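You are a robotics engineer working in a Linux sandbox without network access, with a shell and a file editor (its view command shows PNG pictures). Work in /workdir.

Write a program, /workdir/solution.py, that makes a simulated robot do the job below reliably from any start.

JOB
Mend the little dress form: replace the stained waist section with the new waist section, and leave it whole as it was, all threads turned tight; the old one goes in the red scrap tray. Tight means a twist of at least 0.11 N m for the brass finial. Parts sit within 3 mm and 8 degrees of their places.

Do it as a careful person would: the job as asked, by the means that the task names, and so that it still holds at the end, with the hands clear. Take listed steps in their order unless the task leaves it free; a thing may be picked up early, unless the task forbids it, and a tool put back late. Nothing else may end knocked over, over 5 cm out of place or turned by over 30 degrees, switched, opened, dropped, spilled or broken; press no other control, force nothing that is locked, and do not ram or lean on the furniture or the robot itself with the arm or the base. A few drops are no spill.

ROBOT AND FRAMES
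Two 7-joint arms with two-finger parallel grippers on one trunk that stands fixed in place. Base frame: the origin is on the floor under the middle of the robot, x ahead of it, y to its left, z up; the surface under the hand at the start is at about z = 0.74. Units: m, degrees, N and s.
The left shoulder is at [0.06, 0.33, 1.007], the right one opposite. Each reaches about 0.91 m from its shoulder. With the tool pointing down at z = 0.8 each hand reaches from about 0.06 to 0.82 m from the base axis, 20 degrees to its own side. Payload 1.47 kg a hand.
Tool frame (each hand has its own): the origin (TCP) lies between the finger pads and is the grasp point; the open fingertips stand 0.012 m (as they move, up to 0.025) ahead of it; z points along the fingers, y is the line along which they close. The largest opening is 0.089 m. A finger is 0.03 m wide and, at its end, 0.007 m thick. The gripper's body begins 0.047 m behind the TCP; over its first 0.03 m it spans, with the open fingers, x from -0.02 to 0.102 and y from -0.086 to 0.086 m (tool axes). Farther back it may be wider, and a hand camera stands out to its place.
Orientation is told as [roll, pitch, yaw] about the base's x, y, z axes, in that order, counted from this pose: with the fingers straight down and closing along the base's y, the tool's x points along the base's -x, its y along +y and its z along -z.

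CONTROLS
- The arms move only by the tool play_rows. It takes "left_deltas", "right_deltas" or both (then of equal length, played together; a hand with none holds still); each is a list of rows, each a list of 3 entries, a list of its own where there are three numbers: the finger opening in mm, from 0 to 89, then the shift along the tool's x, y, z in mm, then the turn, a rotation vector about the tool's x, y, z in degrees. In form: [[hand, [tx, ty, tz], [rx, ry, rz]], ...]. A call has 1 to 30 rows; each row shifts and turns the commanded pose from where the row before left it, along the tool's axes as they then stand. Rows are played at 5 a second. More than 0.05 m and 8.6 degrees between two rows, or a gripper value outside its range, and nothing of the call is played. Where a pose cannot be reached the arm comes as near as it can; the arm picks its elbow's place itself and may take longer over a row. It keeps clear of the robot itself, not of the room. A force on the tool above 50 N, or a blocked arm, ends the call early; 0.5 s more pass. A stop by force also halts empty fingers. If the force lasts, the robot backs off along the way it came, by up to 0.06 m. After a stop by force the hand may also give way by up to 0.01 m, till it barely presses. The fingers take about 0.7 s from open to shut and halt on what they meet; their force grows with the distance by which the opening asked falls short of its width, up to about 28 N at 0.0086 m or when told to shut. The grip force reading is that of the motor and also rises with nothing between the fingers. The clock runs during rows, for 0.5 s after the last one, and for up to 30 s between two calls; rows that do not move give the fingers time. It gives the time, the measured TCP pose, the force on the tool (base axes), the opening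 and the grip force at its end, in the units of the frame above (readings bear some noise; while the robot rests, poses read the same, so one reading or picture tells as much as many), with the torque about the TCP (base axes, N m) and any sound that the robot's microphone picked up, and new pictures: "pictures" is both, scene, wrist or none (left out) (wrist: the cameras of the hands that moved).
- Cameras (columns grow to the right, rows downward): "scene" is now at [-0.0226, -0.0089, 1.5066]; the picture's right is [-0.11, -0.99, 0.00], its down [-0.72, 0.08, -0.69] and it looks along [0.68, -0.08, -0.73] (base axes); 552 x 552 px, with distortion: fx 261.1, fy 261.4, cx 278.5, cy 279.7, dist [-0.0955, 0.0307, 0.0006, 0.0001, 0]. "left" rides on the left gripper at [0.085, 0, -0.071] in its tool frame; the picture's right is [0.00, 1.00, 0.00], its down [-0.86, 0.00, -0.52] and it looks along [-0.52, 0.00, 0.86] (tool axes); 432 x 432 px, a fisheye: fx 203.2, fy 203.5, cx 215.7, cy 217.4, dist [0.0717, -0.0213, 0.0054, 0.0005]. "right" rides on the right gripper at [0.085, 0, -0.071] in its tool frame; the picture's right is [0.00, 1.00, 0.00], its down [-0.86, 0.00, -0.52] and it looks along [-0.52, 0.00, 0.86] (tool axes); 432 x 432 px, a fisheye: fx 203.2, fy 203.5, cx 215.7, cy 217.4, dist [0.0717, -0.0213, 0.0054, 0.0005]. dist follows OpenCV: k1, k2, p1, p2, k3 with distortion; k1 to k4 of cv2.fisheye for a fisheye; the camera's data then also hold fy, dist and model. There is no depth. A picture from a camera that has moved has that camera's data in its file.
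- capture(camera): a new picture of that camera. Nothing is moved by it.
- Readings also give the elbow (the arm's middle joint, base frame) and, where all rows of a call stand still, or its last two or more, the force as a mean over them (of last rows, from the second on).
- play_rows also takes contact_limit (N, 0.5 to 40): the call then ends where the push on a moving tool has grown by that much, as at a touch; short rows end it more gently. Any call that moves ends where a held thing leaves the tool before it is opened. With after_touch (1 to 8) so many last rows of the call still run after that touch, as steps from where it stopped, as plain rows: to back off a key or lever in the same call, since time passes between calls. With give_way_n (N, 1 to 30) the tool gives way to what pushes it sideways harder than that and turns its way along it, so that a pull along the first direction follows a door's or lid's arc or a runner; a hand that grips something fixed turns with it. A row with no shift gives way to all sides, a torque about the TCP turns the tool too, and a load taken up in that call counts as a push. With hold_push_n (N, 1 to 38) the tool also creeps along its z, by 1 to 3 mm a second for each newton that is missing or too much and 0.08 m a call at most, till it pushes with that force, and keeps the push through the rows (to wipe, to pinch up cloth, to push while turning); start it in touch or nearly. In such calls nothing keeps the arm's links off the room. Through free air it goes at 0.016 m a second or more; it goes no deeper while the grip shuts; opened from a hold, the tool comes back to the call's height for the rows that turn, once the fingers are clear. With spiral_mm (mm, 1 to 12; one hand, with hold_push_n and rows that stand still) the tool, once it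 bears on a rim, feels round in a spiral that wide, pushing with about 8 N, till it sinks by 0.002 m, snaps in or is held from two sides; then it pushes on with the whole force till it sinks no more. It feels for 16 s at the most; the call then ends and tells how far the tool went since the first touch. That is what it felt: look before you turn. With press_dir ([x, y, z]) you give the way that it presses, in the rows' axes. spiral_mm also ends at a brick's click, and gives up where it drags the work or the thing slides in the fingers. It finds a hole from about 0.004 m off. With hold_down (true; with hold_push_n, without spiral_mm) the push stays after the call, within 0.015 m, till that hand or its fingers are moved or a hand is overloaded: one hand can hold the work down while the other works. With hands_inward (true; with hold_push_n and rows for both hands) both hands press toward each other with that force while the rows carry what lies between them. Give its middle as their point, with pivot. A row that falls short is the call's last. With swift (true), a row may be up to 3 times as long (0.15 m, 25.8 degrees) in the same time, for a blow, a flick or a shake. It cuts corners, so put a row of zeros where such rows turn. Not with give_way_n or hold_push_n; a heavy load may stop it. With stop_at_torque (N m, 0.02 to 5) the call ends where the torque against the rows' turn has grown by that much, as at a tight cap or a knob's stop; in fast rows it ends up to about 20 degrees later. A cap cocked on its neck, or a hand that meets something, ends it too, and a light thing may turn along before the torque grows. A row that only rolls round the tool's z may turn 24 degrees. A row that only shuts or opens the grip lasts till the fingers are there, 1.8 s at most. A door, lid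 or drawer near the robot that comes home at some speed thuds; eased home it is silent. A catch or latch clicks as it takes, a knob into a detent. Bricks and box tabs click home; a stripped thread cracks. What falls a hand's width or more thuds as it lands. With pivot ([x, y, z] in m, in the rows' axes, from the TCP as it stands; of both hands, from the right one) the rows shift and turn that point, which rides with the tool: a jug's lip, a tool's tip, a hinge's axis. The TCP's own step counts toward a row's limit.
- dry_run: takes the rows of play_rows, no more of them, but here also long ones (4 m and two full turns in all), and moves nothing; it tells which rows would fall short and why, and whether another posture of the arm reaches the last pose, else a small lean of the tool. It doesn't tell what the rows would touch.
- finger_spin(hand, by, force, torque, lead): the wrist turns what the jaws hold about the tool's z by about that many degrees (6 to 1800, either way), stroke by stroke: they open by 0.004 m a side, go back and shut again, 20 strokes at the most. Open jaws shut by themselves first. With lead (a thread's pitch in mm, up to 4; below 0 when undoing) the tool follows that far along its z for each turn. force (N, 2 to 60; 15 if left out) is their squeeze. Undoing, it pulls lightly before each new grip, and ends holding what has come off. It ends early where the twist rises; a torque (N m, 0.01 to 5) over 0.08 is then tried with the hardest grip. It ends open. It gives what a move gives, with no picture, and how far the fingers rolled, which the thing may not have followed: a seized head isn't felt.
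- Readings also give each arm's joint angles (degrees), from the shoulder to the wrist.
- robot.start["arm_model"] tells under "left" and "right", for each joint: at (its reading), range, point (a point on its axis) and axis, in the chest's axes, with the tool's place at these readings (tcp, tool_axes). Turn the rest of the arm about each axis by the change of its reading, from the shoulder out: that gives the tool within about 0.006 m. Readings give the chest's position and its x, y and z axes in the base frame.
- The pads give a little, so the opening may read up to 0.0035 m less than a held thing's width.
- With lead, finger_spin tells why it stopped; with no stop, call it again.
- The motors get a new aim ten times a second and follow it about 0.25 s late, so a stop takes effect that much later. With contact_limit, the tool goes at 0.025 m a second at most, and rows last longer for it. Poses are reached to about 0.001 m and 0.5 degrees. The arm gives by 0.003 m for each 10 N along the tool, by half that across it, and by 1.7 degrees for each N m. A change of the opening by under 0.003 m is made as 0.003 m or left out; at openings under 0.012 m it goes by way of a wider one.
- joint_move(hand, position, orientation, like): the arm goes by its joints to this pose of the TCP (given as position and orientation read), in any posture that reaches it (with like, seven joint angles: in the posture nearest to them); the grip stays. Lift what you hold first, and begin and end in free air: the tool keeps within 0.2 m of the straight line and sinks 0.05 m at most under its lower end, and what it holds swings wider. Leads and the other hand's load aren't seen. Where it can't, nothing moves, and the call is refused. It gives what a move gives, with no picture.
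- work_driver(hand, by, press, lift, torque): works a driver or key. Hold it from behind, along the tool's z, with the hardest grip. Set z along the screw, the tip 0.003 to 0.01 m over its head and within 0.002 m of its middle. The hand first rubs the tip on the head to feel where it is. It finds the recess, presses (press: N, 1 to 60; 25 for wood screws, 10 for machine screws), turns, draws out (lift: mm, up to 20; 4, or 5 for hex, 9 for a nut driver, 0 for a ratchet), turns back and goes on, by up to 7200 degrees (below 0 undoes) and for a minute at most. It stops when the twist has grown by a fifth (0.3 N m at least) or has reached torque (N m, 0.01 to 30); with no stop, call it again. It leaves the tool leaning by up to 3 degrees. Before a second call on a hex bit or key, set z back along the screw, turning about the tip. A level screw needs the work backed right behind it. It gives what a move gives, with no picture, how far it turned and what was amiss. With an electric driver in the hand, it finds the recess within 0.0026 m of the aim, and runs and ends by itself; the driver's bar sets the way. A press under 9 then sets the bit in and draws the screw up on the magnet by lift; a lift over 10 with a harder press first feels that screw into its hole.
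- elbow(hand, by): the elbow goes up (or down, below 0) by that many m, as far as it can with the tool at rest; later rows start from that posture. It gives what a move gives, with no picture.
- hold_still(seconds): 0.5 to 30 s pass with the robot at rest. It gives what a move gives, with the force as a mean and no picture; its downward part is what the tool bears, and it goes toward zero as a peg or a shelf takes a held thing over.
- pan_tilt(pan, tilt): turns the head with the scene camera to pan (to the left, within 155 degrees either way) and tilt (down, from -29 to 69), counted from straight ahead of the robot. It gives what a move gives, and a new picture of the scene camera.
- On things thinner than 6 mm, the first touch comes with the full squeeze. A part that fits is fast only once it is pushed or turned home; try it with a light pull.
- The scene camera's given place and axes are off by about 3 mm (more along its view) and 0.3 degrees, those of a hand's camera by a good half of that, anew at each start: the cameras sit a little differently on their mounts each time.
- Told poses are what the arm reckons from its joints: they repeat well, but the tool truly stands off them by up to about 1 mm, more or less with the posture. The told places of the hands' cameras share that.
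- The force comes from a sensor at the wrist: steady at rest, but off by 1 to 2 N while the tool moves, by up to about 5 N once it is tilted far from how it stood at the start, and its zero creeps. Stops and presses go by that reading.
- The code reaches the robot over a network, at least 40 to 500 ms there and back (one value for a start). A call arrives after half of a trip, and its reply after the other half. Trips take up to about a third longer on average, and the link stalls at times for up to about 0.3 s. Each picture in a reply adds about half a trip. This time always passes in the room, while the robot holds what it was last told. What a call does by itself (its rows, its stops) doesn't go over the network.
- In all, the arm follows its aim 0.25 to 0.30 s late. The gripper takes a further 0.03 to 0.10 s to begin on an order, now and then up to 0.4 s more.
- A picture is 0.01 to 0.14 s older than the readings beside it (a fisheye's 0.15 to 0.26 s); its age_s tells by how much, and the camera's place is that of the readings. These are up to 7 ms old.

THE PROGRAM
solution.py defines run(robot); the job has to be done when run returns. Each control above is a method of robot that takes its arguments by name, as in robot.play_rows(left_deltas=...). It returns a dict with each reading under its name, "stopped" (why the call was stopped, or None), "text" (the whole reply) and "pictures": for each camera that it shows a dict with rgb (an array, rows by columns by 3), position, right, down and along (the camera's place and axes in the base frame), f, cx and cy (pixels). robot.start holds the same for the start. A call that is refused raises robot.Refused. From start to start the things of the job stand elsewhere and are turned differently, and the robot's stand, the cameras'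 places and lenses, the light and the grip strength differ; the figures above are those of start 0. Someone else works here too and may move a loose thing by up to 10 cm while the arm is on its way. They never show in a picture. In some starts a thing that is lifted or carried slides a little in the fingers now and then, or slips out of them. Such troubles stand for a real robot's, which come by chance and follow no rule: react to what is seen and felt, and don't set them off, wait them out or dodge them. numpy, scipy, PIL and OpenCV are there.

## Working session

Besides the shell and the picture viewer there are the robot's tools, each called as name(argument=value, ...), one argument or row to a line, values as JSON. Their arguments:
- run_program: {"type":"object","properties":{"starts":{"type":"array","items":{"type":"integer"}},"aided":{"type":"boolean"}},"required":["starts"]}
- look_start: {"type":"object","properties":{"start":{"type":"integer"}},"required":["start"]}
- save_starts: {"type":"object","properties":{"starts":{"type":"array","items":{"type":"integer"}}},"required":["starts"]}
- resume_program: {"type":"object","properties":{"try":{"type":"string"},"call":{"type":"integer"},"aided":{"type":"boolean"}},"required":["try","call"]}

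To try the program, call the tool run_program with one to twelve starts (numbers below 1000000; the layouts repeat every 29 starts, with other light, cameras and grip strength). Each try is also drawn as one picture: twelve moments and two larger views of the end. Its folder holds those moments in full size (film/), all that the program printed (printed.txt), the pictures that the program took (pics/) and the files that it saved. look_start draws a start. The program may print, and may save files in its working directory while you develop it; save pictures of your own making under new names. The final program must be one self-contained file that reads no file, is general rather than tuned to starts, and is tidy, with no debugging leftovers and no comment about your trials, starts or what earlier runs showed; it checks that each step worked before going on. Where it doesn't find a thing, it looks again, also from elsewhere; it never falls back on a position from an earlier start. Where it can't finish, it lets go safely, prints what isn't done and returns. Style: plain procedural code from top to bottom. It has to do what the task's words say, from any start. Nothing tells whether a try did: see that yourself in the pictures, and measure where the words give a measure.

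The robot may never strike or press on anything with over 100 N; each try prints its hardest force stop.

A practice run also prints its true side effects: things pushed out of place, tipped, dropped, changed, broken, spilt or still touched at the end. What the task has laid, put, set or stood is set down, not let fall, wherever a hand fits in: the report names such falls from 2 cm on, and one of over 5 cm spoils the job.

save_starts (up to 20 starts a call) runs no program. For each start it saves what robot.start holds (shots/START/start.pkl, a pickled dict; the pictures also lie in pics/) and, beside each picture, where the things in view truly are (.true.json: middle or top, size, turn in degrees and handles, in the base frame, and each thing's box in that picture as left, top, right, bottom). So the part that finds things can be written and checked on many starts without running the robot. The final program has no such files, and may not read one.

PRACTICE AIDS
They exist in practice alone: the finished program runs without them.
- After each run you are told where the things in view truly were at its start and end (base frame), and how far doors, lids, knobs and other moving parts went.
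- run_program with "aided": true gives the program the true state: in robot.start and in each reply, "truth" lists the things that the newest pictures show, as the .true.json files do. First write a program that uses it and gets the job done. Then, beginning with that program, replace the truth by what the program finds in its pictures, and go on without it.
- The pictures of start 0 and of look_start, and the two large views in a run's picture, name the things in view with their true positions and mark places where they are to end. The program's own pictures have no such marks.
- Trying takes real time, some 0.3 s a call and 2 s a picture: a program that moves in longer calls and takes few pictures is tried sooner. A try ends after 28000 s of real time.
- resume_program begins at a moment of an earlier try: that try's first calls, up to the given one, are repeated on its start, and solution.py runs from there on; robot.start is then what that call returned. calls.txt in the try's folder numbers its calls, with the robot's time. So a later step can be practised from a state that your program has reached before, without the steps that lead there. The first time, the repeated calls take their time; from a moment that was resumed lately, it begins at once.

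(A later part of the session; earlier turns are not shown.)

run_program(
  starts=[4,5,6,7,8,9,10,11,12,13,14,15],
  aided=true,
)

```text
start 4: the program ran to its end; ended at 287 s after 152 calls; force stops 0; side effects: none; picture: runs/014_start4/film.png
truly, at the start (base frame, m): dress form foot middle [0.618, 0.129, 0.86], turned -100.0 degrees; seat section middle [0.62, 0.128, 0.806], turned -100.0 degrees; hip section middle [0.62, 0.128, 0.828], turned -100.0 degrees; new waist section middle [0.567, 0.309, 0.755], turned -89.0 degrees; rib section middle [0.615, 0.129, 0.872], turned -100.0 degrees; bust section middle [0.613, 0.129, 0.894], turned -100.0 degrees; chest section middle [0.614, 0.129, 0.916], turned -100.0 degrees; shoulder section middle [0.618, 0.128, 0.938], turned -100.0 degrees; neck block middle [0.618, 0.129, 0.959], turned -100.0 degrees; brass finial middle [0.618, 0.129, 0.986], turned -100.0 degrees; stained waist section middle [0.618, 0.129, 0.85], turned -100.0 degrees; red scrap tray top [0.56, -0.048, 0.744], turned -79.0 degrees
truly, at the end (base frame, m): dress form foot middle [0.618, 0.129, 0.86], turned 120.0 degrees; seat section middle [0.615, 0.128, 0.806], turned 117.0 degrees; hip section middle [0.616, 0.128, 0.828], turned 117.0 degrees; new waist section middle [0.567, 0.309, 0.755], turned -89.0 degrees; rib section middle [0.62, 0.13, 0.872], turned 117.0 degrees; bust section middle [0.622, 0.131, 0.894], turned 117.0 degrees; chest section middle [0.621, 0.13, 0.916], turned 117.0 degrees; shoulder section middle [0.617, 0.128, 0.938], turned 117.0 degrees; neck block middle [0.372, 0.42, 0.75], turned 119.0 degrees; brass finial middle [0.37, 0.499, 0.757], turned 8.0 degrees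; stained waist section middle [0.617, 0.129, 0.85], turned 117.0 degrees; red scrap tray top [0.56, -0.048, 0.744], turned -79.0 degrees; red scrap tray middle [0.56, -0.048, 0.752], turned -79.0 degrees; green spares tray middle [0.567, 0.309, 0.746], turned -89.0 degrees; pressing cloth middle [0.52, 0.541, 0.756], its own corners [[0.473, 0.646, 0.741], [0.46, 0.5, 0.74], [0.578, 0.487, 0.741], [0.589, 0.636, 0.741]], 30% lying open
slip held finial:left 87.9 [[0.6175, 0.129, 1.03]] ['brass finial']
lost finial 87.9
 lies [0.618, 0.129, 0.992] -74.0 0
slip low finial:left 189.3 [[0.3695, 0.4993, 0.7852]] ['brass finial']
lost finial 189.3
 lies [0.37, 0.499, 0.757] 8.0 0
lost shoulder 223.9
 lies [0.617, 0.128, 0.938] 117.0 0
lost shoulder 238.3
 lies [0.617, 0.128, 0.938] 117.0 0
lost shoulder 252.9
 lies [0.617, 0.128, 0.938] 117.0 0
lost chest 269.1
 lies [0.621, 0.13, 0.916] 117.0 0
           ~~~~~~~~~~~~^^
Refused: row 1 steps farther than a row can; nothing moved

wall 479

start 5: the program ran to its end; ended at 522 s after 262 calls; force stops 0; side effects: none; picture: runs/014_start5/film.png
truly, at the start (base frame, m): dress form foot middle [0.519, 0.14, 0.86], turned -101.0 degrees; seat section middle [0.522, 0.14, 0.806], turned -101.0 degrees; hip section middle [0.522, 0.14, 0.828], turned -101.0 degrees; new waist section middle [0.581, 0.3, 0.755], turned -91.0 degrees; rib section middle [0.517, 0.14, 0.872], turned -101.0 degrees; bust section middle [0.515, 0.141, 0.894], turned -101.0 degrees; chest section middle [0.516, 0.141, 0.916], turned -101.0 degrees; shoulder section middle [0.52, 0.14, 0.938], turned -101.0 degrees; neck block middle [0.519, 0.14, 0.959], turned -101.0 degrees; brass finial middle [0.519, 0.14,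 0.986], turned -101.0 degrees; stained waist section middle [0.52, 0.14, 0.85], turned -101.0 degrees; red scrap tray top [0.618, -0.043, 0.744], turned -76.0 degrees; green spares tray middle [0.581, 0.3, 0.746], turned -91.0 degrees
truly, at the end (base frame, m): dress form foot middle [0.517, 0.137, 0.86], turned -98.0 degrees; seat section middle [0.519, 0.137, 0.806], turned -98.0 degrees; hip section middle [0.519, 0.137, 0.828], turned -98.0 degrees; new waist section middle [0.518, 0.137, 0.85], turned -98.0 degrees; rib section middle [0.515, 0.137, 0.872], turned -98.0 degrees; bust section middle [0.513, 0.137, 0.894], turned -98.0 degrees; chest section middle [0.513, 0.137, 0.916], turned -97.0 degrees; shoulder section middle [0.518, 0.136, 0.938], turned -98.0 degrees; neck block middle [0.517, 0.137, 0.959], turned -69.0 degrees; brass finial middle [0.517, 0.137, 0.99], turned 0.0 degrees; stained waist section middle [0.618, -0.043, 0.755], turned -110.0 degrees; red scrap tray top [0.619, -0.043, 0.744], turned -76.0 degrees; green spares tray middle [0.581, 0.3, 0.746], turned -91.0 degrees
done 522.2
wall 857

start 6: the program ran to its end; ended at 567 s after 262 calls; force stops 0; side effects: none; picture: runs/014_start6/film.png
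truly, at the start (base frame, m): dress form foot middle [0.634, 0.175, 0.86], turned -132.0 degrees; seat section middle [0.635, 0.173, 0.806], turned -132.0 degrees; hip section middle [0.635, 0.173, 0.828], turned -132.0 degrees; new waist section middle [0.545, 0.349, 0.755], turned -87.0 degrees; rib section middle [0.632, 0.176, 0.872], turned -132.0 degrees; bust section middle [0.63, 0.178, 0.894], turned -132.0 degrees; chest section middle [0.631, 0.177, 0.916], turned -132.0 degrees; shoulder section middle [0.634, 0.174, 0.938], turned -132.0 degrees; neck block middle [0.634, 0.174, 0.959], turned -132.0 degrees; brass finial middle [0.634, 0.175, 0.986], turned -132.0 degrees; stained waist section middle [0.634, 0.174, 0.85], turned -132.0 degrees; red scrap tray top [0.572, -0.007, 0.744], turned -86.0 degrees
truly, at the end (base frame, m): dress form foot middle [0.633, 0.176, 0.86], turned -129.0 degrees; seat section middle [0.635, 0.174, 0.806], turned -129.0 degrees; hip section middle [0.635, 0.174, 0.828], turned -130.0 degrees; new waist section middle [0.633, 0.175, 0.85], turned -128.0 degrees; rib section middle [0.631, 0.177, 0.872], turned -129.0 degrees; bust section middle [0.629, 0.178, 0.894], turned -130.0 degrees; chest section middle [0.63, 0.178, 0.916], turned -129.0 degrees; shoulder section middle [0.633, 0.175, 0.938], turned -129.0 degrees; neck block middle [0.633, 0.176, 0.959], turned -135.0 degrees; brass finial middle [0.633, 0.176, 0.99], turned 106.0 degrees; stained waist section middle [0.572, -0.007, 0.755], turned -110.0 degrees; red scrap tray top [0.573, -0.007, 0.744], turned -86.0 degrees; green spares tray middle [0.544, 0.349, 0.746], turned -87.0 degrees
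done 567.0
wall 946

start 7: the program ran to its end; ended at 525 s after 256 calls; force stops 0; side effects: none; picture: runs/014_start7/film.png
truly, at the start (base frame, m): dress form foot middle [0.664, 0.09, 0.86], turned -104.0 degrees; seat section middle [0.666, 0.089, 0.806], turned -105.0 degrees; hip section middle [0.666, 0.089, 0.828], turned -105.0 degrees; new waist section middle [0.53, 0.262, 0.755], turned -84.0 degrees; rib section middle [0.661, 0.091, 0.872], turned -105.0 degrees; bust section middle [0.659, 0.091, 0.894], turned -105.0 degrees; chest section middle [0.66, 0.091, 0.916], turned -105.0 degrees; shoulder section middle [0.664, 0.09, 0.938], turned -105.0 degrees; neck block middle [0.664, 0.09, 0.959], turned -105.0 degrees; brass finial middle [0.664, 0.09, 0.986], turned -104.0 degrees; stained waist section middle [0.664, 0.09, 0.85], turned -105.0 degrees; red scrap tray top [0.572, -0.099, 0.744], turned -75.0 degrees; green spares tray middle [0.53, 0.262, 0.746], turned -84.0 degrees
truly, at the end (base frame, m): dress form foot middle [0.663, 0.088, 0.86], turned -104.0 degrees; seat section middle [0.666, 0.088, 0.806], turned -104.0 degrees; hip section middle [0.666, 0.088, 0.828], turned -104.0 degrees; new waist section middle [0.663, 0.088, 0.85], turned -104.0 degrees; rib section middle [0.661, 0.089, 0.872], turned -104.0 degrees; bust section middle [0.659, 0.089, 0.894], turned -104.0 degrees; chest section middle [0.659, 0.089, 0.916], turned -104.0 degrees; shoulder section middle [0.664, 0.088, 0.938], turned -105.0 degrees; neck block middle [0.663, 0.088, 0.959], turned -112.0 degrees; brass finial middle [0.663, 0.088, 0.99], turned -159.0 degrees; stained waist section middle [0.572,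 -0.098, 0.755], turned -110.0 degrees; red scrap tray top [0.572, -0.099, 0.744], turned -75.0 degrees; pressing cloth middle [0.52, 0.491, 0.756], its own corners [[0.473, 0.596, 0.741], [0.46, 0.45, 0.74], [0.578, 0.437, 0.741], [0.589, 0.586, 0.741]], 30% lying open; green spares tray middle [0.53, 0.262, 0.746], turned -84.0 degrees
done 524.7
wall 899

start 8: the program ran to its end; ended at 256 s after 117 calls; force stops 0; side effects: none; picture: runs/014_start8/film.png
truly, at the start (base frame, m): dress form foot middle [0.513, 0.011, 0.86], turned -75.0 degrees; seat section middle [0.515, 0.011, 0.806], turned -75.0 degrees; hip section middle [0.515, 0.011, 0.828], turned -75.0 degrees; new waist section middle [0.574, 0.205, 0.755], turned -102.0 degrees; rib section middle [0.511, 0.01, 0.872], turned -75.0 degrees; bust section middle [0.509, 0.009, 0.894], turned -75.0 degrees; chest section middle [0.51, 0.01, 0.916], turned -75.0 degrees; shoulder section middle [0.514, 0.011, 0.938], turned -75.0 degrees; neck block middle [0.513, 0.011, 0.959], turned -75.0 degrees; brass finial middle [0.513, 0.011, 0.986], turned -75.0 degrees; stained waist section middle [0.513, 0.011, 0.85], turned -75.0 degrees; red scrap tray top [0.501, -0.17, 0.744], turned -94.0 degrees; red scrap tray middle [0.501, -0.17, 0.752], turned -94.0 degrees
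truly, at the end (base frame, m): dress form foot middle [0.513, 0.011, 0.86], turned -75.0 degrees; seat section middle [0.515, 0.011, 0.806], turned -75.0 degrees; hip section middle [0.515, 0.011, 0.828], turned -75.0 degrees; new waist section middle [0.574, 0.205, 0.755], turned -102.0 degrees; rib section middle [0.341, 0.069, 0.751], turned -92.0 degrees; bust section middle [0.34, -0.034, 0.751], turned -94.0 degrees; chest section middle [0.341, -0.15, 0.751], turned -92.0 degrees; shoulder section middle [0.341, -0.26, 0.751], turned -92.0 degrees; stained waist section middle [0.502, -0.171, 0.755], turned -41.0 degrees; red scrap tray top [0.501, -0.17, 0.744], turned -94.0 degrees; red scrap tray middle [0.501, -0.17, 0.752], turned -94.0 degrees
           ~~~~~~~~~~~~^^
Refused: row 1 steps farther than a row can; nothing moved

wall 419

start 9: the program ran to its end; ended at 689 s after 270 calls; force stops 0; side effects: none; picture: runs/014_start9/film.png
truly, at the start (base frame, m): dress form foot middle [0.654, 0.174, 0.86], turned -74.0 degrees; seat section middle [0.656, 0.175, 0.806], turned -74.0 degrees; hip section middle [0.656, 0.175, 0.828], turned -74.0 degrees; new waist section middle [0.65, 0.346, 0.755], turned -100.0 degrees; rib section middle [0.651, 0.173, 0.872], turned -74.0 degrees; bust section middle [0.649, 0.173, 0.894], turned -74.0 degrees; chest section middle [0.65, 0.173, 0.916], turned -74.0 degrees; shoulder section middle [0.654, 0.174, 0.938], turned -74.0 degrees; neck block middle [0.654, 0.174, 0.959], turned -74.0 degrees; brass finial middle [0.654, 0.174, 0.986], turned -74.0 degrees; stained waist section middle [0.654, 0.174, 0.85], turned -74.0 degrees; red scrap tray top [0.648, 0.003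, 0.744], turned -93.0 degrees
truly, at the end (base frame, m): dress form foot middle [0.654, 0.174, 0.86], turned -74.0 degrees; seat section middle [0.656, 0.175, 0.806], turned -73.0 degrees; hip section middle [0.656, 0.175, 0.828], turned -73.0 degrees; new waist section middle [0.654, 0.174, 0.85], turned -74.0 degrees; rib section middle [0.651, 0.173, 0.872], turned -74.0 degrees; bust section middle [0.649, 0.173, 0.894], turned -74.0 degrees; chest section middle [0.65, 0.173, 0.916], turned -74.0 degrees; shoulder section middle [0.654, 0.174, 0.938], turned -74.0 degrees; neck block middle [0.653, 0.174, 0.959], turned -78.0 degrees; brass finial middle [0.654, 0.174, 0.986], turned -17.0 degrees; stained waist section middle [0.647, 0.004, 0.755], turned -40.0 degrees; red scrap tray top [0.648, 0.003, 0.744], turned -93.0 degrees
done 688.5
wall 1103

start 10: the program ran to its end; ended at 425 s after 210 calls; force stops 0; side effects: none; picture: runs/014_start10/film.png
truly, at the start (base frame, m): dress form foot middle [0.584, 0.136, 0.86], turned -94.0 degrees; seat section middle [0.587, 0.136, 0.806], turned -94.0 degrees; hip section middle [0.586, 0.136, 0.828], turned -94.0 degrees; new waist section middle [0.633, 0.311, 0.755], turned -100.0 degrees; rib section middle [0.581, 0.136, 0.872], turned -94.0 degrees; bust section middle [0.579, 0.136, 0.894], turned -94.0 degrees; chest section middle [0.58, 0.136, 0.916], turned -94.0 degrees; shoulder section middle [0.585, 0.136, 0.938], turned -94.0 degrees; neck block middle [0.584, 0.136, 0.959], turned -94.0 degrees; brass finial middle [0.584, 0.136, 0.986], turned -94.0 degrees; stained waist section middle [0.584, 0.136, 0.85], turned -94.0 degrees; red scrap tray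 top [0.624, -0.056, 0.744], turned -88.0 degrees
truly, at the end (base frame, m): dress form foot middle [0.584, 0.136, 0.86], turned -93.0 degrees; seat section middle [0.586, 0.137, 0.806], turned -93.0 degrees; hip section middle [0.586, 0.137, 0.828], turned -93.0 degrees; new waist section middle [0.389, -0.077, 0.751], turned -97.0 degrees; rib section middle [0.581, 0.136, 0.85], turned -93.0 degrees; bust section middle [0.579, 0.136, 0.872], turned -93.0 degrees; chest section middle [0.58, 0.137, 0.894], turned -93.0 degrees; shoulder section middle [0.585, 0.136, 0.916], turned -93.0 degrees; neck block middle [0.584, 0.136, 0.937], turned -87.0 degrees; brass finial middle [0.381, 0.477, 0.754], turned 12.0 degrees; stained waist section middle [0.624, -0.056, 0.755], turned -110.0 degrees; red scrap tray top [0.624, -0.056, 0.744], turned -88.0 degrees; green spares tray middle [0.632, 0.311, 0.746], turned -100.0 degrees; red scrap tray middle [0.624, -0.056, 0.752], turned -88.0 degrees
slip standoff new waist:right 262.8 [[0.4127, -0.0487, 0.9206]] ['new waist section']
lost odd pose finial 424.8
wall 613

start 11: the program ran to its end; ended at 678 s after 324 calls; force stops 0; side effects: none; picture: runs/014_start11/film.png
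truly, at the start (base frame, m): dress form foot middle [0.665, -0.023, 0.86], turned -74.0 degrees; seat section middle [0.668, -0.022, 0.806], turned -74.0 degrees; hip section middle [0.667, -0.022, 0.828], turned -74.0 degrees; new waist section middle [0.58, 0.143, 0.755], turned -86.0 degrees; rib section middle [0.663, -0.024, 0.872], turned -74.0 degrees; bust section middle [0.661, -0.024, 0.894], turned -74.0 degrees; chest section middle [0.662, -0.024, 0.916], turned -74.0 degrees; shoulder section middle [0.666, -0.023, 0.938], turned -74.0 degrees; neck block middle [0.665, -0.023, 0.959], turned -74.0 degrees; brass finial middle [0.665, -0.023, 0.986], turned -74.0 degrees; stained waist section middle [0.666, -0.023, 0.85], turned -74.0 degrees; red scrap tray top [0.486, -0.202, 0.744], turned -109.0 degrees; red scrap tray middle [0.486, -0.202, 0.752], turned -109.0 degrees
truly, at the end (base frame, m): dress form foot middle [0.67, -0.03, 0.86], turned -82.0 degrees; seat section middle [0.673, -0.03, 0.806], turned -82.0 degrees; hip section middle [0.673, -0.03, 0.828], turned -82.0 degrees; new waist section middle [0.67, -0.03, 0.85], turned -82.0 degrees; rib section middle [0.668, -0.031, 0.872], turned -82.0 degrees; bust section middle [0.666, -0.03, 0.894], turned -82.0 degrees; chest section middle [0.667, -0.031, 0.916], turned -82.0 degrees; shoulder section middle [0.671, -0.03, 0.938], turned -83.0 degrees; neck block middle [0.67, -0.03, 0.959], turned -81.0 degrees; brass finial middle [0.76, -0.049, 0.757], turned -59.0 degrees; stained waist section middle [0.486, -0.202, 0.755], turned -39.0 degrees; red scrap tray top [0.486, -0.203, 0.744], turned -109.0 degrees; green spares tray middle [0.579, 0.143, 0.746], turned -86.0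 degrees; red scrap tray middle [0.486, -0.203, 0.752], turned -109.0 degrees; pressing cloth middle [0.519, 0.391, 0.756], its own corners [[0.473, 0.496, 0.741], [0.46, 0.35, 0.74], [0.577, 0.337, 0.741], [0.589, 0.486, 0.741]], 30% lying open; leaflet middle [0.93, -0.28, 0.873], turned -90.0 degrees
done 678.3
wall 1026

start 12: the program ran to its end; ended at 523 s after 209 calls; force stops 0; side effects: none; picture: runs/014_start12/film.png
truly, at the start (base frame, m): dress form foot middle [0.646, 0.121, 0.86], turned -53.0 degrees; seat section middle [0.648, 0.123, 0.806], turned -53.0 degrees; hip section middle [0.648, 0.123, 0.828], turned -53.0 degrees; new waist section middle [0.54, 0.312, 0.755], turned -84.0 degrees; rib section middle [0.644, 0.119, 0.872], turned -53.0 degrees; bust section middle [0.642, 0.118, 0.894], turned -53.0 degrees; chest section middle [0.643, 0.119, 0.916], turned -53.0 degrees; shoulder section middle [0.647, 0.121, 0.938], turned -53.0 degrees; neck block middle [0.646, 0.121, 0.959], turned -53.0 degrees; brass finial middle [0.646, 0.121, 0.986], turned -53.0 degrees; stained waist section middle [0.646, 0.121, 0.85], turned -53.0 degrees; red scrap tray top [0.571, -0.056, 0.744], turned -90.0 degrees
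truly, at the end (base frame, m): dress form foot middle [0.645, 0.12, 0.86], turned -50.0 degrees; seat section middle [0.647, 0.121, 0.806], turned -50.0 degrees; hip section middle [0.647, 0.121, 0.828], turned -50.0 degrees; new waist section middle [0.645, 0.12, 0.85], turned -52.0 degrees; rib section middle [0.643, 0.118, 0.872], turned -51.0 degrees; bust section middle [0.641, 0.117, 0.894], turned -50.0 degrees; chest section middle [0.642, 0.118, 0.916], turned -51.0 degrees; shoulder section middle [0.645, 0.12, 0.938], turned -50.0 degrees; neck block middle [0.384, 0.374, 0.755], turned -61.0 degrees; brass finial middle [0.369, 0.5, 0.757], turned 60.0 degrees; stained waist section middle [0.57, -0.054, 0.755], turned -39.0 degrees; red scrap tray top [0.571, -0.057, 0.744], turned -90.0 degrees; green spares tray middle [0.539, 0.312, 0.746], turned -84.0 degrees; pressing cloth middle [0.52, 0.541, 0.756], its own corners [[0.473, 0.646, 0.741], [0.46, 0.5, 0.74], [0.578, 0.487, 0.741], [0.589, 0.636, 0.741]], 30% lying open
slip standoff neck:left 511.0 [[0.4376, 0.3457, 0.9145]] ['neck block']
lost neck 514.4
 lies [0.384, 0.374, 0.755] -61.0 90
lost odd pose neck 522.8
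wall 745

start 13: the program ran to its end; ended at 625 s after 283 calls; force stops 0; side effects: none; picture: runs/014_start13/film.png
truly, at the start (base frame, m): dress form foot middle [0.499, 0.154, 0.86], turned -87.0 degrees; seat section middle [0.502, 0.154, 0.806], turned -87.0 degrees; hip section middle [0.502, 0.154, 0.828], turned -87.0 degrees; new waist section middle [0.538, 0.352, 0.755], turned -106.0 degrees; rib section middle [0.497, 0.153, 0.872], turned -87.0 degrees; bust section middle [0.495, 0.153, 0.894], turned -87.0 degrees; chest section middle [0.496, 0.153, 0.916], turned -87.0 degrees; shoulder section middle [0.5, 0.153, 0.938], turned -87.0 degrees; neck block middle [0.499, 0.153, 0.959], turned -87.0 degrees; brass finial middle [0.499, 0.154, 0.986], turned -87.0 degrees; stained waist section middle [0.5, 0.154, 0.85], turned -87.0 degrees; red scrap tray top [0.534, -0.012, 0.744], turned -89.0 degrees
truly, at the end (base frame, m): dress form foot middle [0.499, 0.161, 0.86], turned -93.0 degrees; seat section middle [0.501, 0.16, 0.806], turned -93.0 degrees; hip section middle [0.501, 0.16, 0.828], turned -93.0 degrees; new waist section middle [0.499, 0.16, 0.85], turned -94.0 degrees; rib section middle [0.496, 0.16, 0.872], turned -94.0 degrees; bust section middle [0.494, 0.161, 0.894], turned -93.0 degrees; chest section middle [0.495, 0.161, 0.916], turned -94.0 degrees; shoulder section middle [0.499, 0.16, 0.938], turned -93.0 degrees; neck block middle [0.499, 0.16, 0.959], turned -95.0 degrees; brass finial middle [0.499, 0.161, 0.987], turned 9.0 degrees; stained waist section middle [0.531, -0.009, 0.755], turned -40.0 degrees; red scrap tray top [0.534, -0.012, 0.744], turned -89.0 degrees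; green spares tray middle [0.537, 0.352, 0.746], turned -106.0 degrees
slip standoff new waist:left 276.9 [[0.382, 0.2547, 1.0112]] ['new waist section']
lost new waist 276.9
 lies [0.385, 0.252, 0.751] -81.0 0
done 624.4
wall 1043

start 14: the program ran to its end; ended at 522 s after 261 calls; force stops 0; side effects: none; picture: runs/014_start14/film.png
truly, at the start (base frame, m): dress form foot middle [0.602, 0.111, 0.86], turned -68.0 degrees; seat section middle [0.604, 0.112, 0.806], turned -68.0 degrees; hip section middle [0.604, 0.112, 0.828], turned -68.0 degrees; new waist section middle [0.54, 0.283, 0.755], turned -83.0 degrees; rib section middle [0.599, 0.11, 0.872], turned -69.0 degrees; bust section middle [0.598, 0.109, 0.894], turned -69.0 degrees; chest section middle [0.599, 0.11, 0.916], turned -69.0 degrees; shoulder section middle [0.603, 0.111, 0.938], turned -69.0 degrees; neck block middle [0.602, 0.111, 0.959], turned -69.0 degrees; brass finial middle [0.602, 0.111, 0.986], turned -68.0 degrees; stained waist section middle [0.602, 0.111, 0.85], turned -69.0 degrees; red scrap tray top [0.55, -0.065, 0.744], turned -90.0 degrees
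truly, at the end (base frame, m): dress form foot middle [0.602, 0.113, 0.86], turned -70.0 degrees; seat section middle [0.604, 0.114, 0.806], turned -70.0 degrees; hip section middle [0.604, 0.114, 0.828], turned -70.0 degrees; new waist section middle [0.602, 0.113, 0.85], turned -70.0 degrees; rib section middle [0.6, 0.112, 0.872], turned -70.0 degrees; bust section middle [0.597, 0.111, 0.894], turned -69.0 degrees; chest section middle [0.599, 0.112, 0.916], turned -70.0 degrees; shoulder section middle [0.603, 0.113, 0.938], turned -70.0 degrees; neck block middle [0.602, 0.113, 0.959], turned -70.0 degrees; brass finial middle [0.602, 0.113, 0.99], turned -4.0 degrees; stained waist section middle [0.549, -0.065, 0.755], turned -40.0 degrees; red scrap tray top [0.55, -0.065, 0.744], turned -90.0 degrees; green spares tray middle [0.54, 0.283, 0.746], turned -83.0 degrees; pressing cloth middle [0.52, 0.541, 0.756], its own corners [[0.473, 0.646, 0.741], [0.46, 0.5, 0.74], [0.578, 0.487, 0.741], [0.589, 0.636, 0.741]], 30% lying open
done 522.4
wall 828

start 15: the program ran to its end; ended at 373 s after 155 calls; force stops 1, the hardest at 67 N; side effects: none; picture: runs/014_start15/film.png
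truly, at the start (base frame, m): dress form foot middle [0.72, 0.172, 0.86], turned -112.0 degrees; seat section middle [0.722, 0.171, 0.806], turned -112.0 degrees; hip section middle [0.722, 0.172, 0.828], turned -112.0 degrees; new waist section middle [0.588, 0.337, 0.755], turned -90.0 degrees; rib section middle [0.717, 0.173, 0.872], turned -112.0 degrees; bust section middle [0.716, 0.174, 0.894], turned -112.0 degrees; chest section middle [0.717, 0.174, 0.916], turned -112.0 degrees; shoulder section middle [0.72, 0.172, 0.938], turned -112.0 degrees; neck block middle [0.72, 0.172, 0.959], turned -112.0 degrees; brass finial middle [0.72, 0.172, 0.986], turned -112.0 degrees; stained waist section middle [0.72, 0.172, 0.85], turned -112.0 degrees; red scrap tray top [0.525, 0.049, 0.744], turned -108.0 degrees; red scrap tray middle [0.525, 0.049, 0.752], turned -108.0 degrees
truly, at the end (base frame, m): dress form foot middle [0.521, 0.278, 0.783], turned -119.0 degrees; seat section middle [0.566, 0.251, 0.793], turned -119.0 degrees; hip section middle [0.547, 0.262, 0.79], turned -119.0 degrees; new waist section middle [0.351, 0.19, 0.751], turned -94.0 degrees; rib section middle [0.505, 0.288, 0.778], turned -118.0 degrees; bust section middle [0.463, 0.313, 0.769], turned -118.0 degrees; chest section middle [0.438, 0.328, 0.766], turned -118.0 degrees; shoulder section middle [0.398, 0.355, 0.751], turned -106.0 degrees; neck block middle [0.378, 0.426, 0.75], turned -84.0 degrees; brass finial middle [0.364, 0.5, 0.757], turned 58.0 degrees; stained waist section middle [0.528, 0.273, 0.784], turned -119.0 degrees; red scrap tray top [0.525, 0.049, 0.744], turned -108.0 degrees; red scrap tray middle [0.525, 0.049, 0.752], turned -108.0 degrees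; green spares tray middle [0.599, 0.342, 0.746], turned -91.0 degrees
lost shoulder 132.8
 lies [0.398, 0.355, 0.751] -106.0 180
lost stained waist 200.8
 lies [0.531, 0.277, 0.785] -121.0 98
lost odd pose rib 373.3
wall 515
```

```bash
cd /workdir && cat > tmp/s1.py <<'E'
import re,sys
for s in range(4,16):
    print('==',s)
    last={}
    for l in open(f'runs/014_start{s}/log.txt'):
        m=re.match(r'([\d.]+)\s+INHAND (.*?) (\w+) \[(.*?)\] yaw (\S+) tilt (\S+) gap (\S+) fresh (\w+)',l)
        if m:
            t,n,tag,v,yaw,tilt,gap,fr=m.groups(); v=[float(x) for x in v.split()]
            if tag!='lifted' and n in last:
                o=last[n]; d=[a-b for a,b in zip(v,o[1])]
                if max(map(abs,d))>1.9 or abs(int(tilt)-o[2])>2: print('  ',t,n,o[0],'->',tag,[round(x,1) for x in d],'tilt',o[2],tilt,'yaw',o[3],yaw,'gap',o[4],gap,fr[0])
            last[n]=(tag,v,int(tilt),yaw,gap)
        elif 'MOVED' in l and s not in(4,15): print('  ',l.strip()[:120])
        elif 'TEXT' in l and s!=15: print('  ',l.strip()[:150])
E
python3 tmp/s1.py | cut -c1-150 | head -120
```

```text
== 4
   87.9   TEXT stopped in row 2 (left hand): the held thing left the tool; the commanded pose is now the measured one []
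   189.3   TEXT stopped in row 5 (left hand): the held thing left the tool; the commanded pose is now the measured one []
   189.3 finial lifted -> low [-0.7, 0.1, -17.2] tilt 0 0 yaw 172 168 gap 0.0276 0.0156 T
== 5
   380.2   MOVED neck block [0.369, 0.421, 0.75] -100.0 0 -> [0.447, 0.451, 0.75] -94.0 0
   412.3   MOVED dress form foot [0.519, 0.14, 0.86] -101.0 0 -> [0.521, 0.138, 0.861] -99.0 1
   412.3   MOVED chest section [0.515, 0.141, 0.916] -100.0 0 -> [0.518, 0.139, 0.916] -99.0 1
   412.3   MOVED shoulder section [0.52, 0.14, 0.938] -100.0 0 -> [0.523, 0.138, 0.938] -99.0 1
   430.3   MOVED dress form foot [0.52, 0.138, 0.861] -98.0 1 -> [0.523, 0.138, 0.862] -96.0 2
   430.3   MOVED new waist section [0.52, 0.138, 0.85] -99.0 1 -> [0.523, 0.138, 0.851] -96.0 2
   430.3   MOVED bust section [0.516, 0.139, 0.894] -99.0 1 -> [0.519, 0.139, 0.895] -96.0 2
   430.3   MOVED chest section [0.516, 0.138, 0.916] -98.0 1 -> [0.52, 0.139, 0.917] -95.0 2
   430.3   MOVED shoulder section [0.521, 0.137, 0.938] -98.0 1 -> [0.526, 0.14, 0.939] -95.0 2
   431.4 neck above -> seated [1.1, 0.5, 0.3] tilt 0 4 yaw 66 73 gap 0.0289 0.0283 T
   433.5   MOVED dress form foot [0.522, 0.139, 0.862] -96.0 2 -> [0.519, 0.136, 0.86] -96.0 0
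   433.5   MOVED seat section [0.523, 0.138, 0.807] -95.0 2 -> [0.521, 0.136, 0.806] -96.0 0
   433.5   MOVED hip section [0.523, 0.138, 0.829] -95.0 2 -> [0.521, 0.136, 0.828] -96.0 0
   433.5   MOVED new waist section [0.523, 0.139, 0.851] -96.0 2 -> [0.519, 0.137, 0.85] -96.0 0
   433.5   MOVED rib section [0.52, 0.139, 0.873] -96.0 2 -> [0.517, 0.136, 0.872] -96.0 0
   433.5   MOVED bust section [0.519, 0.14, 0.895] -96.0 2 -> [0.515, 0.137, 0.894] -96.0 0
   433.5   MOVED chest section [0.52, 0.14, 0.917] -95.0 2 -> [0.515, 0.137, 0.916] -95.0 0
   433.5   MOVED shoulder section [0.526, 0.14, 0.939] -96.0 2 -> [0.52, 0.136, 0.938] -96.0 0
   487.6   TEXT stopped in row 7 (left hand): the torque grew by the amount asked; the commanded pose is now the measured one []
== 6
   171.3 bust lifted -> low [-0.3, 0.6, 0.5] tilt 0 3 yaw -180 -180 gap 0.058 0.058 T
   259.1   MOVED new waist section [0.371, -0.11, 0.751] -95.0 0 -> [0.367, -0.109, 0.751] -93.0 0
   316.9   MOVED rib section [0.369, 0.001, 0.751] -92.0 0 -> [0.365, 0.002, 0.751] -89.0 0
   358.4 bust lifted -> standoff [0.5, -0.5, 1.1] tilt 0 3 yaw -179 -180 gap 0.0584 0.058 T
   532.6   MOVED bust section [0.63, 0.178, 0.894] -128.0 0 -> [0.633, 0.178, 0.894] -129.0 1
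   532.6   MOVED chest section [0.631, 0.178, 0.916] -128.0 0 -> [0.634, 0.178, 0.916] -128.0 1
   532.6   MOVED shoulder section [0.634, 0.176, 0.938] -128.0 0 -> [0.638, 0.175, 0.938] -128.0 1
   532.6   MOVED neck block [0.634, 0.176, 0.959] -131.0 0 -> [0.638, 0.175, 0.959] -132.0 1
   532.6   TEXT stopped in row 9 (left hand): the torque grew by the amount asked; the commanded pose is now the measured one []
   533.7   MOVED dress form foot [0.636, 0.175, 0.861] -128.0 1 -> [0.633, 0.175, 0.86] -128.0 0
   533.7   MOVED new waist section [0.636, 0.175, 0.851] -127.0 1 -> [0.633, 0.175, 0.85] -127.0 0
   533.7   MOVED rib section [0.634, 0.177, 0.872] -128.0 1 -> [0.631, 0.176, 0.872] -128.0 0
   533.7   MOVED bust section [0.633, 0.178, 0.894] -129.0 1 -> [0.63, 0.178, 0.894] -129.0 0
   533.7   MOVED chest section [0.634, 0.178, 0.916] -128.0 1 -> [0.63, 0.177, 0.916] -128.0 0
   533.7   MOVED shoulder section [0.638, 0.175, 0.938] -128.0 1 -> [0.634, 0.174, 0.938] -128.0 0
   533.7   MOVED neck block [0.638, 0.175, 0.959] -132.0 1 -> [0.633, 0.175, 0.959] -134.0 0
== 7
   489.9   TEXT stopped in row 7 (left hand): the torque grew by the amount asked; the commanded pose is now the measured one []
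== 8
   198.7 bust lifted -> low [-5.0, 0.6, 0.4] tilt 0 4 yaw 0 -2 gap 0.0581 0.0578 T
== 9
   664.3   TEXT stopped in row 24 (left hand): the torque grew by the amount asked; the commanded pose is now the measured one []
== 10
   262.8   TEXT stopped in row 6 (right hand): the held thing left the tool; the commanded pose is now the measured one ['heard: thud']
   262.8 new waist lifted -> standoff [-40.3, 20.6, -154.0] tilt 0 0 yaw -179 177 gap 0.0468 0.0204 T
   265.4 new waist standoff -> above [-183.3, 162.3, -90.9] tilt 0 0 yaw 177 176 gap 0.0204 0.0204 T
   274.2 new waist above -> seated [-2.3, -0.1, 147.0] tilt 0 0 yaw 176 176 gap 0.0204 0.0204 T
== 11
   92.0   MOVED dress form foot [0.665, -0.023, 0.86] -73.0 0 -> [0.619, -0.039, 0.871] -73.0 22
   92.0   MOVED seat section [0.667, -0.022, 0.806] -73.0 0 -> [0.64, -0.032, 0.822] -73.0 22
   92.0   MOVED hip section [0.667, -0.022, 0.828] -73.0 0 -> [0.633, -0.035, 0.842] -73.0 22
   92.0   MOVED rib section [0.662, -0.023, 0.872] -73.0 0 -> [0.613, -0.041, 0.881] -73.0 22
   92.0   MOVED bust section [0.66, -0.024, 0.894] -73.0 0 -> [0.603, -0.045, 0.9] -73.0 22
   92.0   MOVED chest section [0.661, -0.024, 0.916] -73.0 0 -> [0.596, -0.047, 0.921] -73.0 22
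   92.0   MOVED shoulder section [0.665, -0.022, 0.938] -73.0 0 -> [0.592, -0.049, 0.943] -73.0 22
   92.0   MOVED neck block [0.665, -0.023, 0.959] -73.0 0 -> [0.584, -0.052, 0.962] -74.0 22
   92.0   MOVED stained waist section [0.665, -0.022, 0.85] -73.0 0 -> [0.623, -0.038, 0.862] -73.0 22
   93.2   MOVED rib section [0.613, -0.041, 0.881] -73.0 22 -> [0.612, -0.044, 0.881] -74.0 22
   93.2   MOVED chest section [0.596, -0.047, 0.921] -73.0 22 -> [0.596, -0.05, 0.921] -74.0 22
   93.2   MOVED neck block [0.584, -0.052, 0.962] -74.0 22 -> [0.584, -0.055, 0.962] -74.0 22
   96.8   MOVED dress form foot [0.619, -0.041, 0.871] -74.0 22 -> [0.667, -0.027, 0.86] -78.0 0
   96.8   MOVED seat section [0.64, -0.033, 0.822] -74.0 22 -> [0.67, -0.026, 0.806] -78.0 0
   96.8   MOVED hip section [0.632, -0.036, 0.842] -74.0 22 -> [0.67, -0.026, 0.828] -78.0 0
   96.8   MOVED rib section [0.612, -0.044, 0.881] -74.0 22 -> [0.665, -0.027, 0.872] -77.0 0
   96.8   MOVED bust section [0.603, -0.047, 0.9] -74.0 22 -> [0.663, -0.027, 0.894] -78.0 0
   96.8   MOVED chest section [0.596, -0.05, 0.921] -74.0 22 -> [0.664, -0.027, 0.916] -78.0 0
   96.8   MOVED shoulder section [0.592, -0.052, 0.943] -74.0 22 -> [0.668, -0.026, 0.938] -78.0 0
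   96.8   MOVED neck block [0.584, -0.055, 0.962] -74.0 22 -> [0.668, -0.026, 0.959] -81.0 0
   96.8   MOVED stained waist section [0.623, -0.04, 0.861] -74.0 22 -> [0.668, -0.026, 0.85] -78.0 0
   98.4 finial lifted -> low [1.3, 0.7, -0.5] tilt 0 14 yaw -149 -144 gap 0.0275 0.0275 T
   115.4   MOVED dress form foot [0.667, -0.027, 0.86] -78.0 0 -> [0.67, -0.03, 0.86] -82.0 0
   115.4   MOVED seat section [0.67, -0.026, 0.806] -78.0 0 -> [0.672, -0.03, 0.806] -82.0 0
   115.4   MOVED hip section [0.67, -0.026, 0.828] -78.0 0 -> [0.672, -0.03, 0.828] -82.0 0
   115.4   MOVED rib section [0.665, -0.027, 0.872] -77.0 0 -> [0.667, -0.03, 0.872] -82.0 0
   115.4   MOVED bust section [0.663, -0.027, 0.894] -78.0 0 -> [0.665, -0.031, 0.894] -82.0 0
   115.4   MOVED chest section [0.664, -0.027, 0.916] -78.0 0 -> [0.666, -0.03, 0.916] -82.0 0
   115.4   MOVED shoulder section [0.668, -0.026, 0.938] -78.0 0 -> [0.67, -0.03, 0.938] -82.0 0
   115.4   MOVED stained waist section [0.668, -0.026, 0.85] -78.0 0 -> [0.67, -0.03, 0.85] -82.0 0
== 12
   243.8 stained waist lifted -> low [-2.2, 0.0, -3.0] tilt 0 2 yaw 1 1 gap 0.0468 0.0459 T
   511.0   TEXT stopped in row 6 (left hand): the held thing left the tool; the commanded pose is now the measured one []
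   514.4 neck lifted -> above [157.6, -328.7, -252.4] tilt 0 90 yaw 105 99 gap 0.028 0.0101 T
== 13
   123.0 neck lifted -> low [0.0, -0.3, 2.4] tilt 0 0 yaw 75 75 gap 0.0281 0.0281 T
   223.4 stained waist lifted -> low [-4.5, 0.1, -5.3] tilt 0 3 yaw 0 0 gap 0.0467 0.0456 T
   276.9   TEXT stopped in row 9 (left hand): the held thing left the tool; the commanded pose is now the measured one ['heard: thud']
   276.9 new waist lifted -> standoff [-6.9, 2.9, -245.4] tilt 0 0 yaw 0 5 gap 0.0472 0.0196 T
   538.2   MOVED dress form foot [0.499, 0.154, 0.861] -84.0 1 -> [0.499, 0.157, 0.861] -88.0 0
   538.2   MOVED seat section [0.502, 0.154, 0.806] -83.0 1 -> [0.501, 0.157, 0.806] -87.0 0
   538.2   MOVED hip section [0.502, 0.154, 0.828] -84.0 1 -> [0.501, 0.157, 0.828] -88.0 0
   538.2   MOVED new waist section [0.5, 0.154, 0.85] -84.0 1 -> [0.499, 0.157, 0.85] -88.0 0
   538.2   MOVED rib section [0.497, 0.154, 0.872] -84.0 1 -> [0.496, 0.157, 0.872] -88.0 0
   538.2   MOVED bust section [0.495, 0.154, 0.894] -84.0 1 -> [0.494, 0.157, 0.894] -87.0 0
   538.2   MOVED chest section [0.496, 0.155, 0.916] -84.0 1 -> [0.495, 0.157, 0.916] -88.0 0
   538.2   MOVED shoulder section [0.5, 0.155, 0.938] -84.0 1 -> [0.5, 0.158, 0.938] -88.0 0
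   538.2   MOVED neck block [0.5, 0.155, 0.959] -85.0 1 -> [0.5, 0.158, 0.959] -89.0 0
   586.8   MOVED hip section [0.5, 0.158, 0.828] -89.0 0 -> [0.502, 0.16, 0.829] -92.0 1
   586.8   MOVED chest section [0.494, 0.159, 0.916] -90.0 0 -> [0.497, 0.159, 0.917] -93.0 1
   586.8   MOVED shoulder section [0.498, 0.159, 0.938] -90.0 0 -> [0.501, 0.159, 0.938] -93.0 1
   586.8   MOVED neck block [0.498, 0.158, 0.959] -91.0 0 -> [0.501, 0.158, 0.959] -95.0 1
   586.8   TEXT stopped in row 15 (left hand): the torque grew by the amount asked; the commanded pose is now the measured one []
   588.0   MOVED dress form foot [0.5, 0.159, 0.861] -92.0 1 -> [0.498, 0.161, 0.86] -92.0 0
   588.0   MOVED rib section [0.497, 0.159, 0.873] -93.0 1 -> [0.495, 0.161, 0.872] -93.0 0
   588.0   MOVED chest section [0.497, 0.159, 0.917] -93.0 1 -> [0.495, 0.161, 0.916] -93.0 0
   588.0   MOVED neck block [0.501, 0.158, 0.959] -95.0 1 -> [0.498, 0.161, 0.959] -94.0 0
== 14
   483.1   TEXT stopped in row 3 (left hand): the torque grew by the amount asked; the commanded pose is now the measured one []
== 15
   99.4 finial lifted -> low [0.6, 0.1, -0.6] tilt 0 15 yaw -145 -142 gap 0.0276 0.0276 T
   116.9 neck lifted -> low [-0.7, -0.8, -1.0] tilt 0 33 yaw 79 78 gap 0.0283 0.0281 T
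   150.4 chest lifted -> low [116.5, -73.0, 234.7] tilt 101 101 yaw -180 151 gap 0.02 0.02 T
   167.5 bust lifted -> low [207.5, -101.3, 236.1] tilt 98 98 yaw -180 151 gap 0.0203 0.0203 T
   185.6 rib lifted -> low [296.4, -134.4, 234.6] tilt 98 98 yaw -178 153 gap 0.02 0.02 T
```

```bash
cd /workdir && f(){ sed -E 's/ q\[[^]]*\]//; s/, /,/g' | grep -v MOVED | cut -c1-150; }; echo 4; awk '$1>60 && $1<135' runs/014_start4/log.txt | f | head -24; echo 9; awk '$1>520' runs/014_start9/log.txt | grep -v truth | f | tail -22; echo 7;  awk '$1>440' runs/014_start7/log.txt | f | head -16; echo 11; grep -E "SHORT" runs/014_start11/log.txt | head -4 | cut -c1-220;  grep -E "SHORT" runs/014_start15/log.txt | head -4 | cut -c1-220
```

```text
4
60.3 shut l p[0.618,0.1289,1.0022] o[0.0,-0.1,20.9] F[-0.5,0.4,0.2] M[0.03,0.02,0.01] g28.1/28
63.5 turn 1569 l p[0.6182,0.129,1.0031] o[0.0,-0.3,-27.8] F[0.0,0.3,-0.3] M[0.02,0.0,0.01] g28.1/28
70.1 shut l p[0.6186,0.1291,1.0031] o[0.0,-0.1,20.5] F[0.4,-0.6,0.0] M[0.03,0.03,0.01] g27.6/28
73.3 turn 1881 l p[0.6182,0.1289,1.0038] o[0.1,0.0,-27.5] F[0.4,0.1,-0.8] M[-0.04,0.02,0.03] g27.6/28
74.5 pull False l p[0.6182,0.1289,1.0038] o[0.0,0.1,-27.6] F[0.1,-0.2,0.0] M[0.05,0.04,0.01] g27.6/28
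81.7 shut l p[0.6179,0.1288,1.0013] o[0.1,-0.1,20.7] F[0.3,-0.5,0.2] M[0.04,0.04,-0.01] g27.1/28
85.0 turn 2192 l p[0.6178,0.1288,1.0025] o[0.2,-0.1,-28.4] F[0.1,-0.2,-0.6] M[0.04,0.02,0.0] g27.1/28
86.1 pull True l p[0.6175,0.1288,1.0078] o[0.1,-0.1,-28.4] F[-0.1,-0.2,-0.8] M[0.03,0.01,0.0] g27.1/28
87.9   TEXT stopped in row 2 (left hand): the held thing left the tool; the commanded pose is now the measured one []
87.9   INHAND finial lifted [ -0.4  -0.2 -38. ] yaw 134 tilt 0 gap 0.0101 fresh True
87.9 LOST finial l p[0.6175,0.129,1.03] o[0.2,-0.3,-28.4] F[-0.2,-0.1,0.4] M[0.01,-0.03,0.0] g10.1/0
102.7   LIES brass finial [0.618,0.129,0.992] -74.0 0 True
107.1 l p[0.6178,0.1282,1.0347] o[0.1,0.2,50.0] F[0.0,-0.3,-0.1] M[0.04,0.03,0.0] g60.0/0
119.1 shut l p[0.6183,0.1288,0.9959] o[-0.2,0.1,-32.4] F[1.8,1.2,0.3] M[0.03,0.07,-0.01] g27.1/28
120.2   break l p[0.6172,0.1273,0.9957] o[-0.2,0.1,-28.9] F[0.2,-2.6,0.2] M[0.02,0.05,-0.16] g27.1/28
121.3   break l p[0.619,0.1292,0.9957] o[-0.2,0.0,-24.5] F[2.8,-0.5,-0.1] M[0.04,0.07,-0.06] g27.1/28
122.3   break l p[0.6173,0.1287,0.9958] o[-0.2,0.2,-21.0] F[-1.1,1.5,0.4] M[0.09,0.07,-0.32] g27.1/28
125.8 turn 325 l p[0.6182,0.1286,0.9949] o[-0.1,0.0,-67.3] F[0.5,-0.8,-0.4] M[0.04,0.01,-0.06] g27.6/28
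132.6 shut l p[0.6183,0.1286,0.9972] o[-0.1,0.2,-23.5] F[0.2,-0.4,0.1] M[0.05,0.05,-0.01] g27.6/28
9
566.2 l p[0.6538,0.1749,1.0142] o[-0.1,-0.3,-13.4] F[-0.1,-0.2,-0.4] M[0.04,0.01,0.02] g27.6/29
568.2 touch l p[0.6543,0.1748,1.0086] o[-0.1,-0.3,-13.4] F[-0.1,-0.4,0.5] M[0.07,-0.01,0.01] g27.6/27
572.9 spiral l p[0.6534,0.1737,1.0027] o[-0.3,-0.1,-13.4] F[-0.2,-0.9,0.6] M[0.04,-0.02,0.0] g27.6/28
574.2   INHAND finial set [  0.5  -0.2 -10.7] yaw -170 tilt 0 gap 0.0276 fresh True
580.9 screw 317 l p[0.6533,0.1742,1.0016] o[-0.2,-0.1,29.6] F[0.5,-0.4,0.6] M[0.04,-0.03,-0.01] g27.6/28
593.2 screw 631 l p[0.6537,0.1735,1.0001] o[0.2,-0.1,26.5] F[-0.8,1.9,1.1] M[-0.01,-0.15,0.02] g28.1/28
606.0 screw 944 l p[0.6539,0.174,0.9991] o[0.2,-0.1,26.9] F[-0.7,2.0,2.0] M[-0.08,-0.16,0.02] g26.9/28
618.5 screw 1258 l p[0.6535,0.1739,0.9973] o[0.1,-0.1,26.6] F[1.0,1.7,2.4] M[0.14,0.04,0.02] g27.6/28
631.2 screw 1571 l p[0.6534,0.1739,0.9961] o[0.1,0.0,27.0] F[0.3,2.5,2.1] M[0.08,-0.01,-0.01] g28.1/28
648.3 screw 1885 l p[0.6531,0.1736,0.9948] o[0.1,-0.2,27.4] F[0.8,1.4,-0.1] M[0.08,-0.02,0.01] g27.6/28
664.3   TEXT stopped in row 24 (left hand): the torque grew by the amount asked; the commanded pose is now the measured one []
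664.3 screw 2152 l p[0.6534,0.1737,0.9947] o[0.1,-0.1,72.2] F[-0.5,0.8,-0.1] M[0.02,0.01,-0.03] g27.1/28
669.1 grip l p[0.6531,0.1739,0.9952] o[-0.1,-0.2,172.8] F[-0.1,-0.1,0.1] M[0.04,-0.01,0.01] g27.6/28
670.4   tighten l p[0.6531,0.1739,0.9952] o[-0.1,-0.2,170.8] F[0.0,0.0,0.2] M[0.02,-0.01,0.09] g27.6/28
671.7   tighten l p[0.6531,0.1739,0.9952] o[-0.1,-0.2,168.9] F[0.0,-0.2,0.3] M[0.07,-0.02,0.08] g27.6/28
673.1   tighten l p[0.6531,0.1739,0.9952] o[-0.1,-0.2,166.9] F[-0.1,-0.4,0.2] M[0.08,-0.03,0.08] g27.6/28
674.4   tighten l p[0.6531,0.1739,0.9952] o[-0.1,-0.2,164.8] F[-0.3,-0.5,0.0] M[0.06,-0.03,0.12] g27.6/28
675.6   tighten l p[0.6531,0.174,0.9952] o[-0.1,-0.2,162.9] F[-0.2,-0.5,0.2] M[0.07,-0.01,0.1] g27.6/27
677.0   tighten l p[0.6531,0.174,0.9952] o[-0.1,-0.2,160.9] F[-0.4,-0.2,0.1] M[0.06,-0.02,0.14] g27.6/28
678.3   tighten l p[0.6531,0.174,0.9952] o[-0.1,-0.2,158.9] F[-0.6,-0.4,0.3] M[0.07,-0.07,0.16] g27.6/27
679.6   tighten l p[0.6531,0.174,0.9952] o[-0.1,-0.2,157.0] F[-0.2,-0.8,0.1] M[0.08,-0.01,0.18] g27.6/28
680.8   tighten l p[0.6531,0.174,0.9952] o[-0.1,-0.2,155.0] F[-0.3,-1.3,0.0] M[0.05,-0.06,0.19] g27.6/27
7
443.1 grip finial l p[0.3678,0.5018,0.7663] o[0.3,0.3,19.7] F[0.0,-0.3,0.3] M[0.0,-0.02,0.0] g27.6/28
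444.1   INHAND finial lifted [-1.  -0.9 -9.6] yaw 178 tilt 0 gap 0.0276 fresh True
449.8   SHORT 0.005487257967327707 (array([0.664,0.089,1.03 ]),-160,0) l p[0.6627,0.0869,1.0251] o[0.4,0.4,19.8] F[-0.3,0.1,-0.6] M[-0.03,-0.04,0.0] g
449.8   INHAND finial above [-0.3  0.  -9.1] yaw 178 tilt 0 gap 0.0276 fresh True
454.2   INHAND finial above2 [-0.2  0.2 -9.2] yaw 177 tilt 1 gap 0.0276 fresh True
454.2 l p[0.6639,0.0893,1.0132] o[0.1,-0.4,-28.3] F[-0.1,0.2,-0.7] M[-0.03,-0.01,-0.01] g27.6/28
456.0 touch l p[0.6635,0.0894,1.0057] o[0.1,-0.3,-28.2] F[-0.7,0.7,-1.3] M[-0.01,0.0,-0.01] g27.6/27
473.9 spiral l p[0.662,0.0884,1.0007] o[0.2,-0.5,-27.3] F[3.3,0.0,3.3] M[0.05,-0.09,-0.03] g27.6/28
474.9   INHAND finial set [ 0.1 -0.2 -8.7] yaw 178 tilt 0 gap 0.0276 fresh True
480.8 screw 320 l p[0.6614,0.0887,0.9997] o[-0.4,-0.1,13.1] F[2.9,-0.7,0.9] M[0.02,0.02,0.01] g27.6/28
481.8    truth [0.663,0.088,0.991] 12.0 0 [0.663,0.088,0.86] -104.0
489.9   TEXT stopped in row 7 (left hand): the torque grew by the amount asked; the commanded pose is now the measured one []
489.9 screw 438 l p[0.6628,0.0892,0.9981] o[0.1,0.2,-151.6] F[2.7,-0.7,-0.2] M[-0.04,0.01,-0.02] g27.6/28
490.9    truth [0.663,0.088,0.991] -109.0 0 [0.663,0.088,0.86] -104.0
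492.2 grip l p[0.6625,0.089,0.9983] o[0.2,0.2,-151.6] F[1.5,-1.6,0.6] M[-0.07,-0.04,0.0] g27.6/28
493.2   tighten l p[0.6623,0.0892,0.9984] o[0.3,0.2,-153.5] F[1.1,-1.3,0.1] M[-0.07,-0.08,0.02] g27.6/28
11
6.3   SHORT 0.037186691167674576 (array([ 0.665, -0.023,  1.035]), 130, 0) r p[0.6358, -0.0241, 1.058] o[0.0, -0.1, -50.0] F[0.0, 0.0, 0.1] M[-0.01, 0.0, 0.0] g60.0/0 q[34, 51, -23, 27, 18, 104, -106]
90.6   SHORT 0.02086885040823086 (array([ 0.665 , -0.023 ,  1.0273]), np.float64(191.00017453301382), 0) r p[0.6636, -0.0235, 1.0065] o[0.1, -0.2, 11.0] F[0.7, 1.6, -1.0] M[-0.02, -0.04, 0.01] g27.5/28 q[25, 56, 9, 26, -
107.2   SHORT 0.009604165762834373 (array([ 0.668, -0.026,  1.02 ]), 160, 0) r p[0.659, -0.0292, 1.021] o[0.1, -0.1, -19.9] F[-0.1, 0.4, 0.4] M[-0.06, -0.04, 0.01] g54.5/0 q[26, 58, 1, 20, -1, 102, -133]
111.5   SHORT 0.009748846085563215 (array([ 0.668 , -0.026 ,  1.0115]), 160, 0) r p[0.6668, -0.0272, 1.0019] o[0.0, 0.0, -19.9] F[-0.1, 0.3, 0.0] M[-0.04, -0.04, 0.01] g28.8/28 q[26, 59, 1, 21, -1, 100, -133]
7.1   SHORT 0.03000883203325317 (array([0.72 , 0.172, 1.035]), -130, 0) l p[0.6953, 0.1732, 1.052] o[0.0, 0.1, 50.0] F[-0.1, 0.1, 0.1] M[-0.02, -0.01, 0.01] g60.1/0 q[23, 54, -41, 25, 34, 106, -124]
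90.1   SHORT 0.02051558433714331 (array([0.72  , 0.172 , 1.0273]), np.float64(147.60017453301379), 0) l p[0.7194, 0.1722, 1.0068] o[0.1, -0.4, -32.3] F[1.7, -1.7, -1.0] M[-0.02, -0.04, -0.01] g27.6/26 q[14, 58, -4, 22, 3
107.7   SHORT 0.012147016094498225 (array([0.724, 0.176, 1.02 ]), -160, 0) l p[0.7125, 0.1793, 1.0179] o[0.2, 0.1, 19.8] F[0.3, -0.3, -0.2] M[0.03, 0.02, 0.0] g55.6/0 q[22, 58, -40, 24, 33, 103, -154]
111.4   SHORT 0.017236298906667974 (array([0.724 , 0.176 , 1.0115]), -160, 0) l p[0.723, 0.1755, 0.9943] o[-0.2, 0.0, 19.9] F[0.1, 0.1, -0.3] M[-0.02, 0.0, -0.01] g28.3/26 q[19, 62, -35, 19, 31, 102, -152]
```

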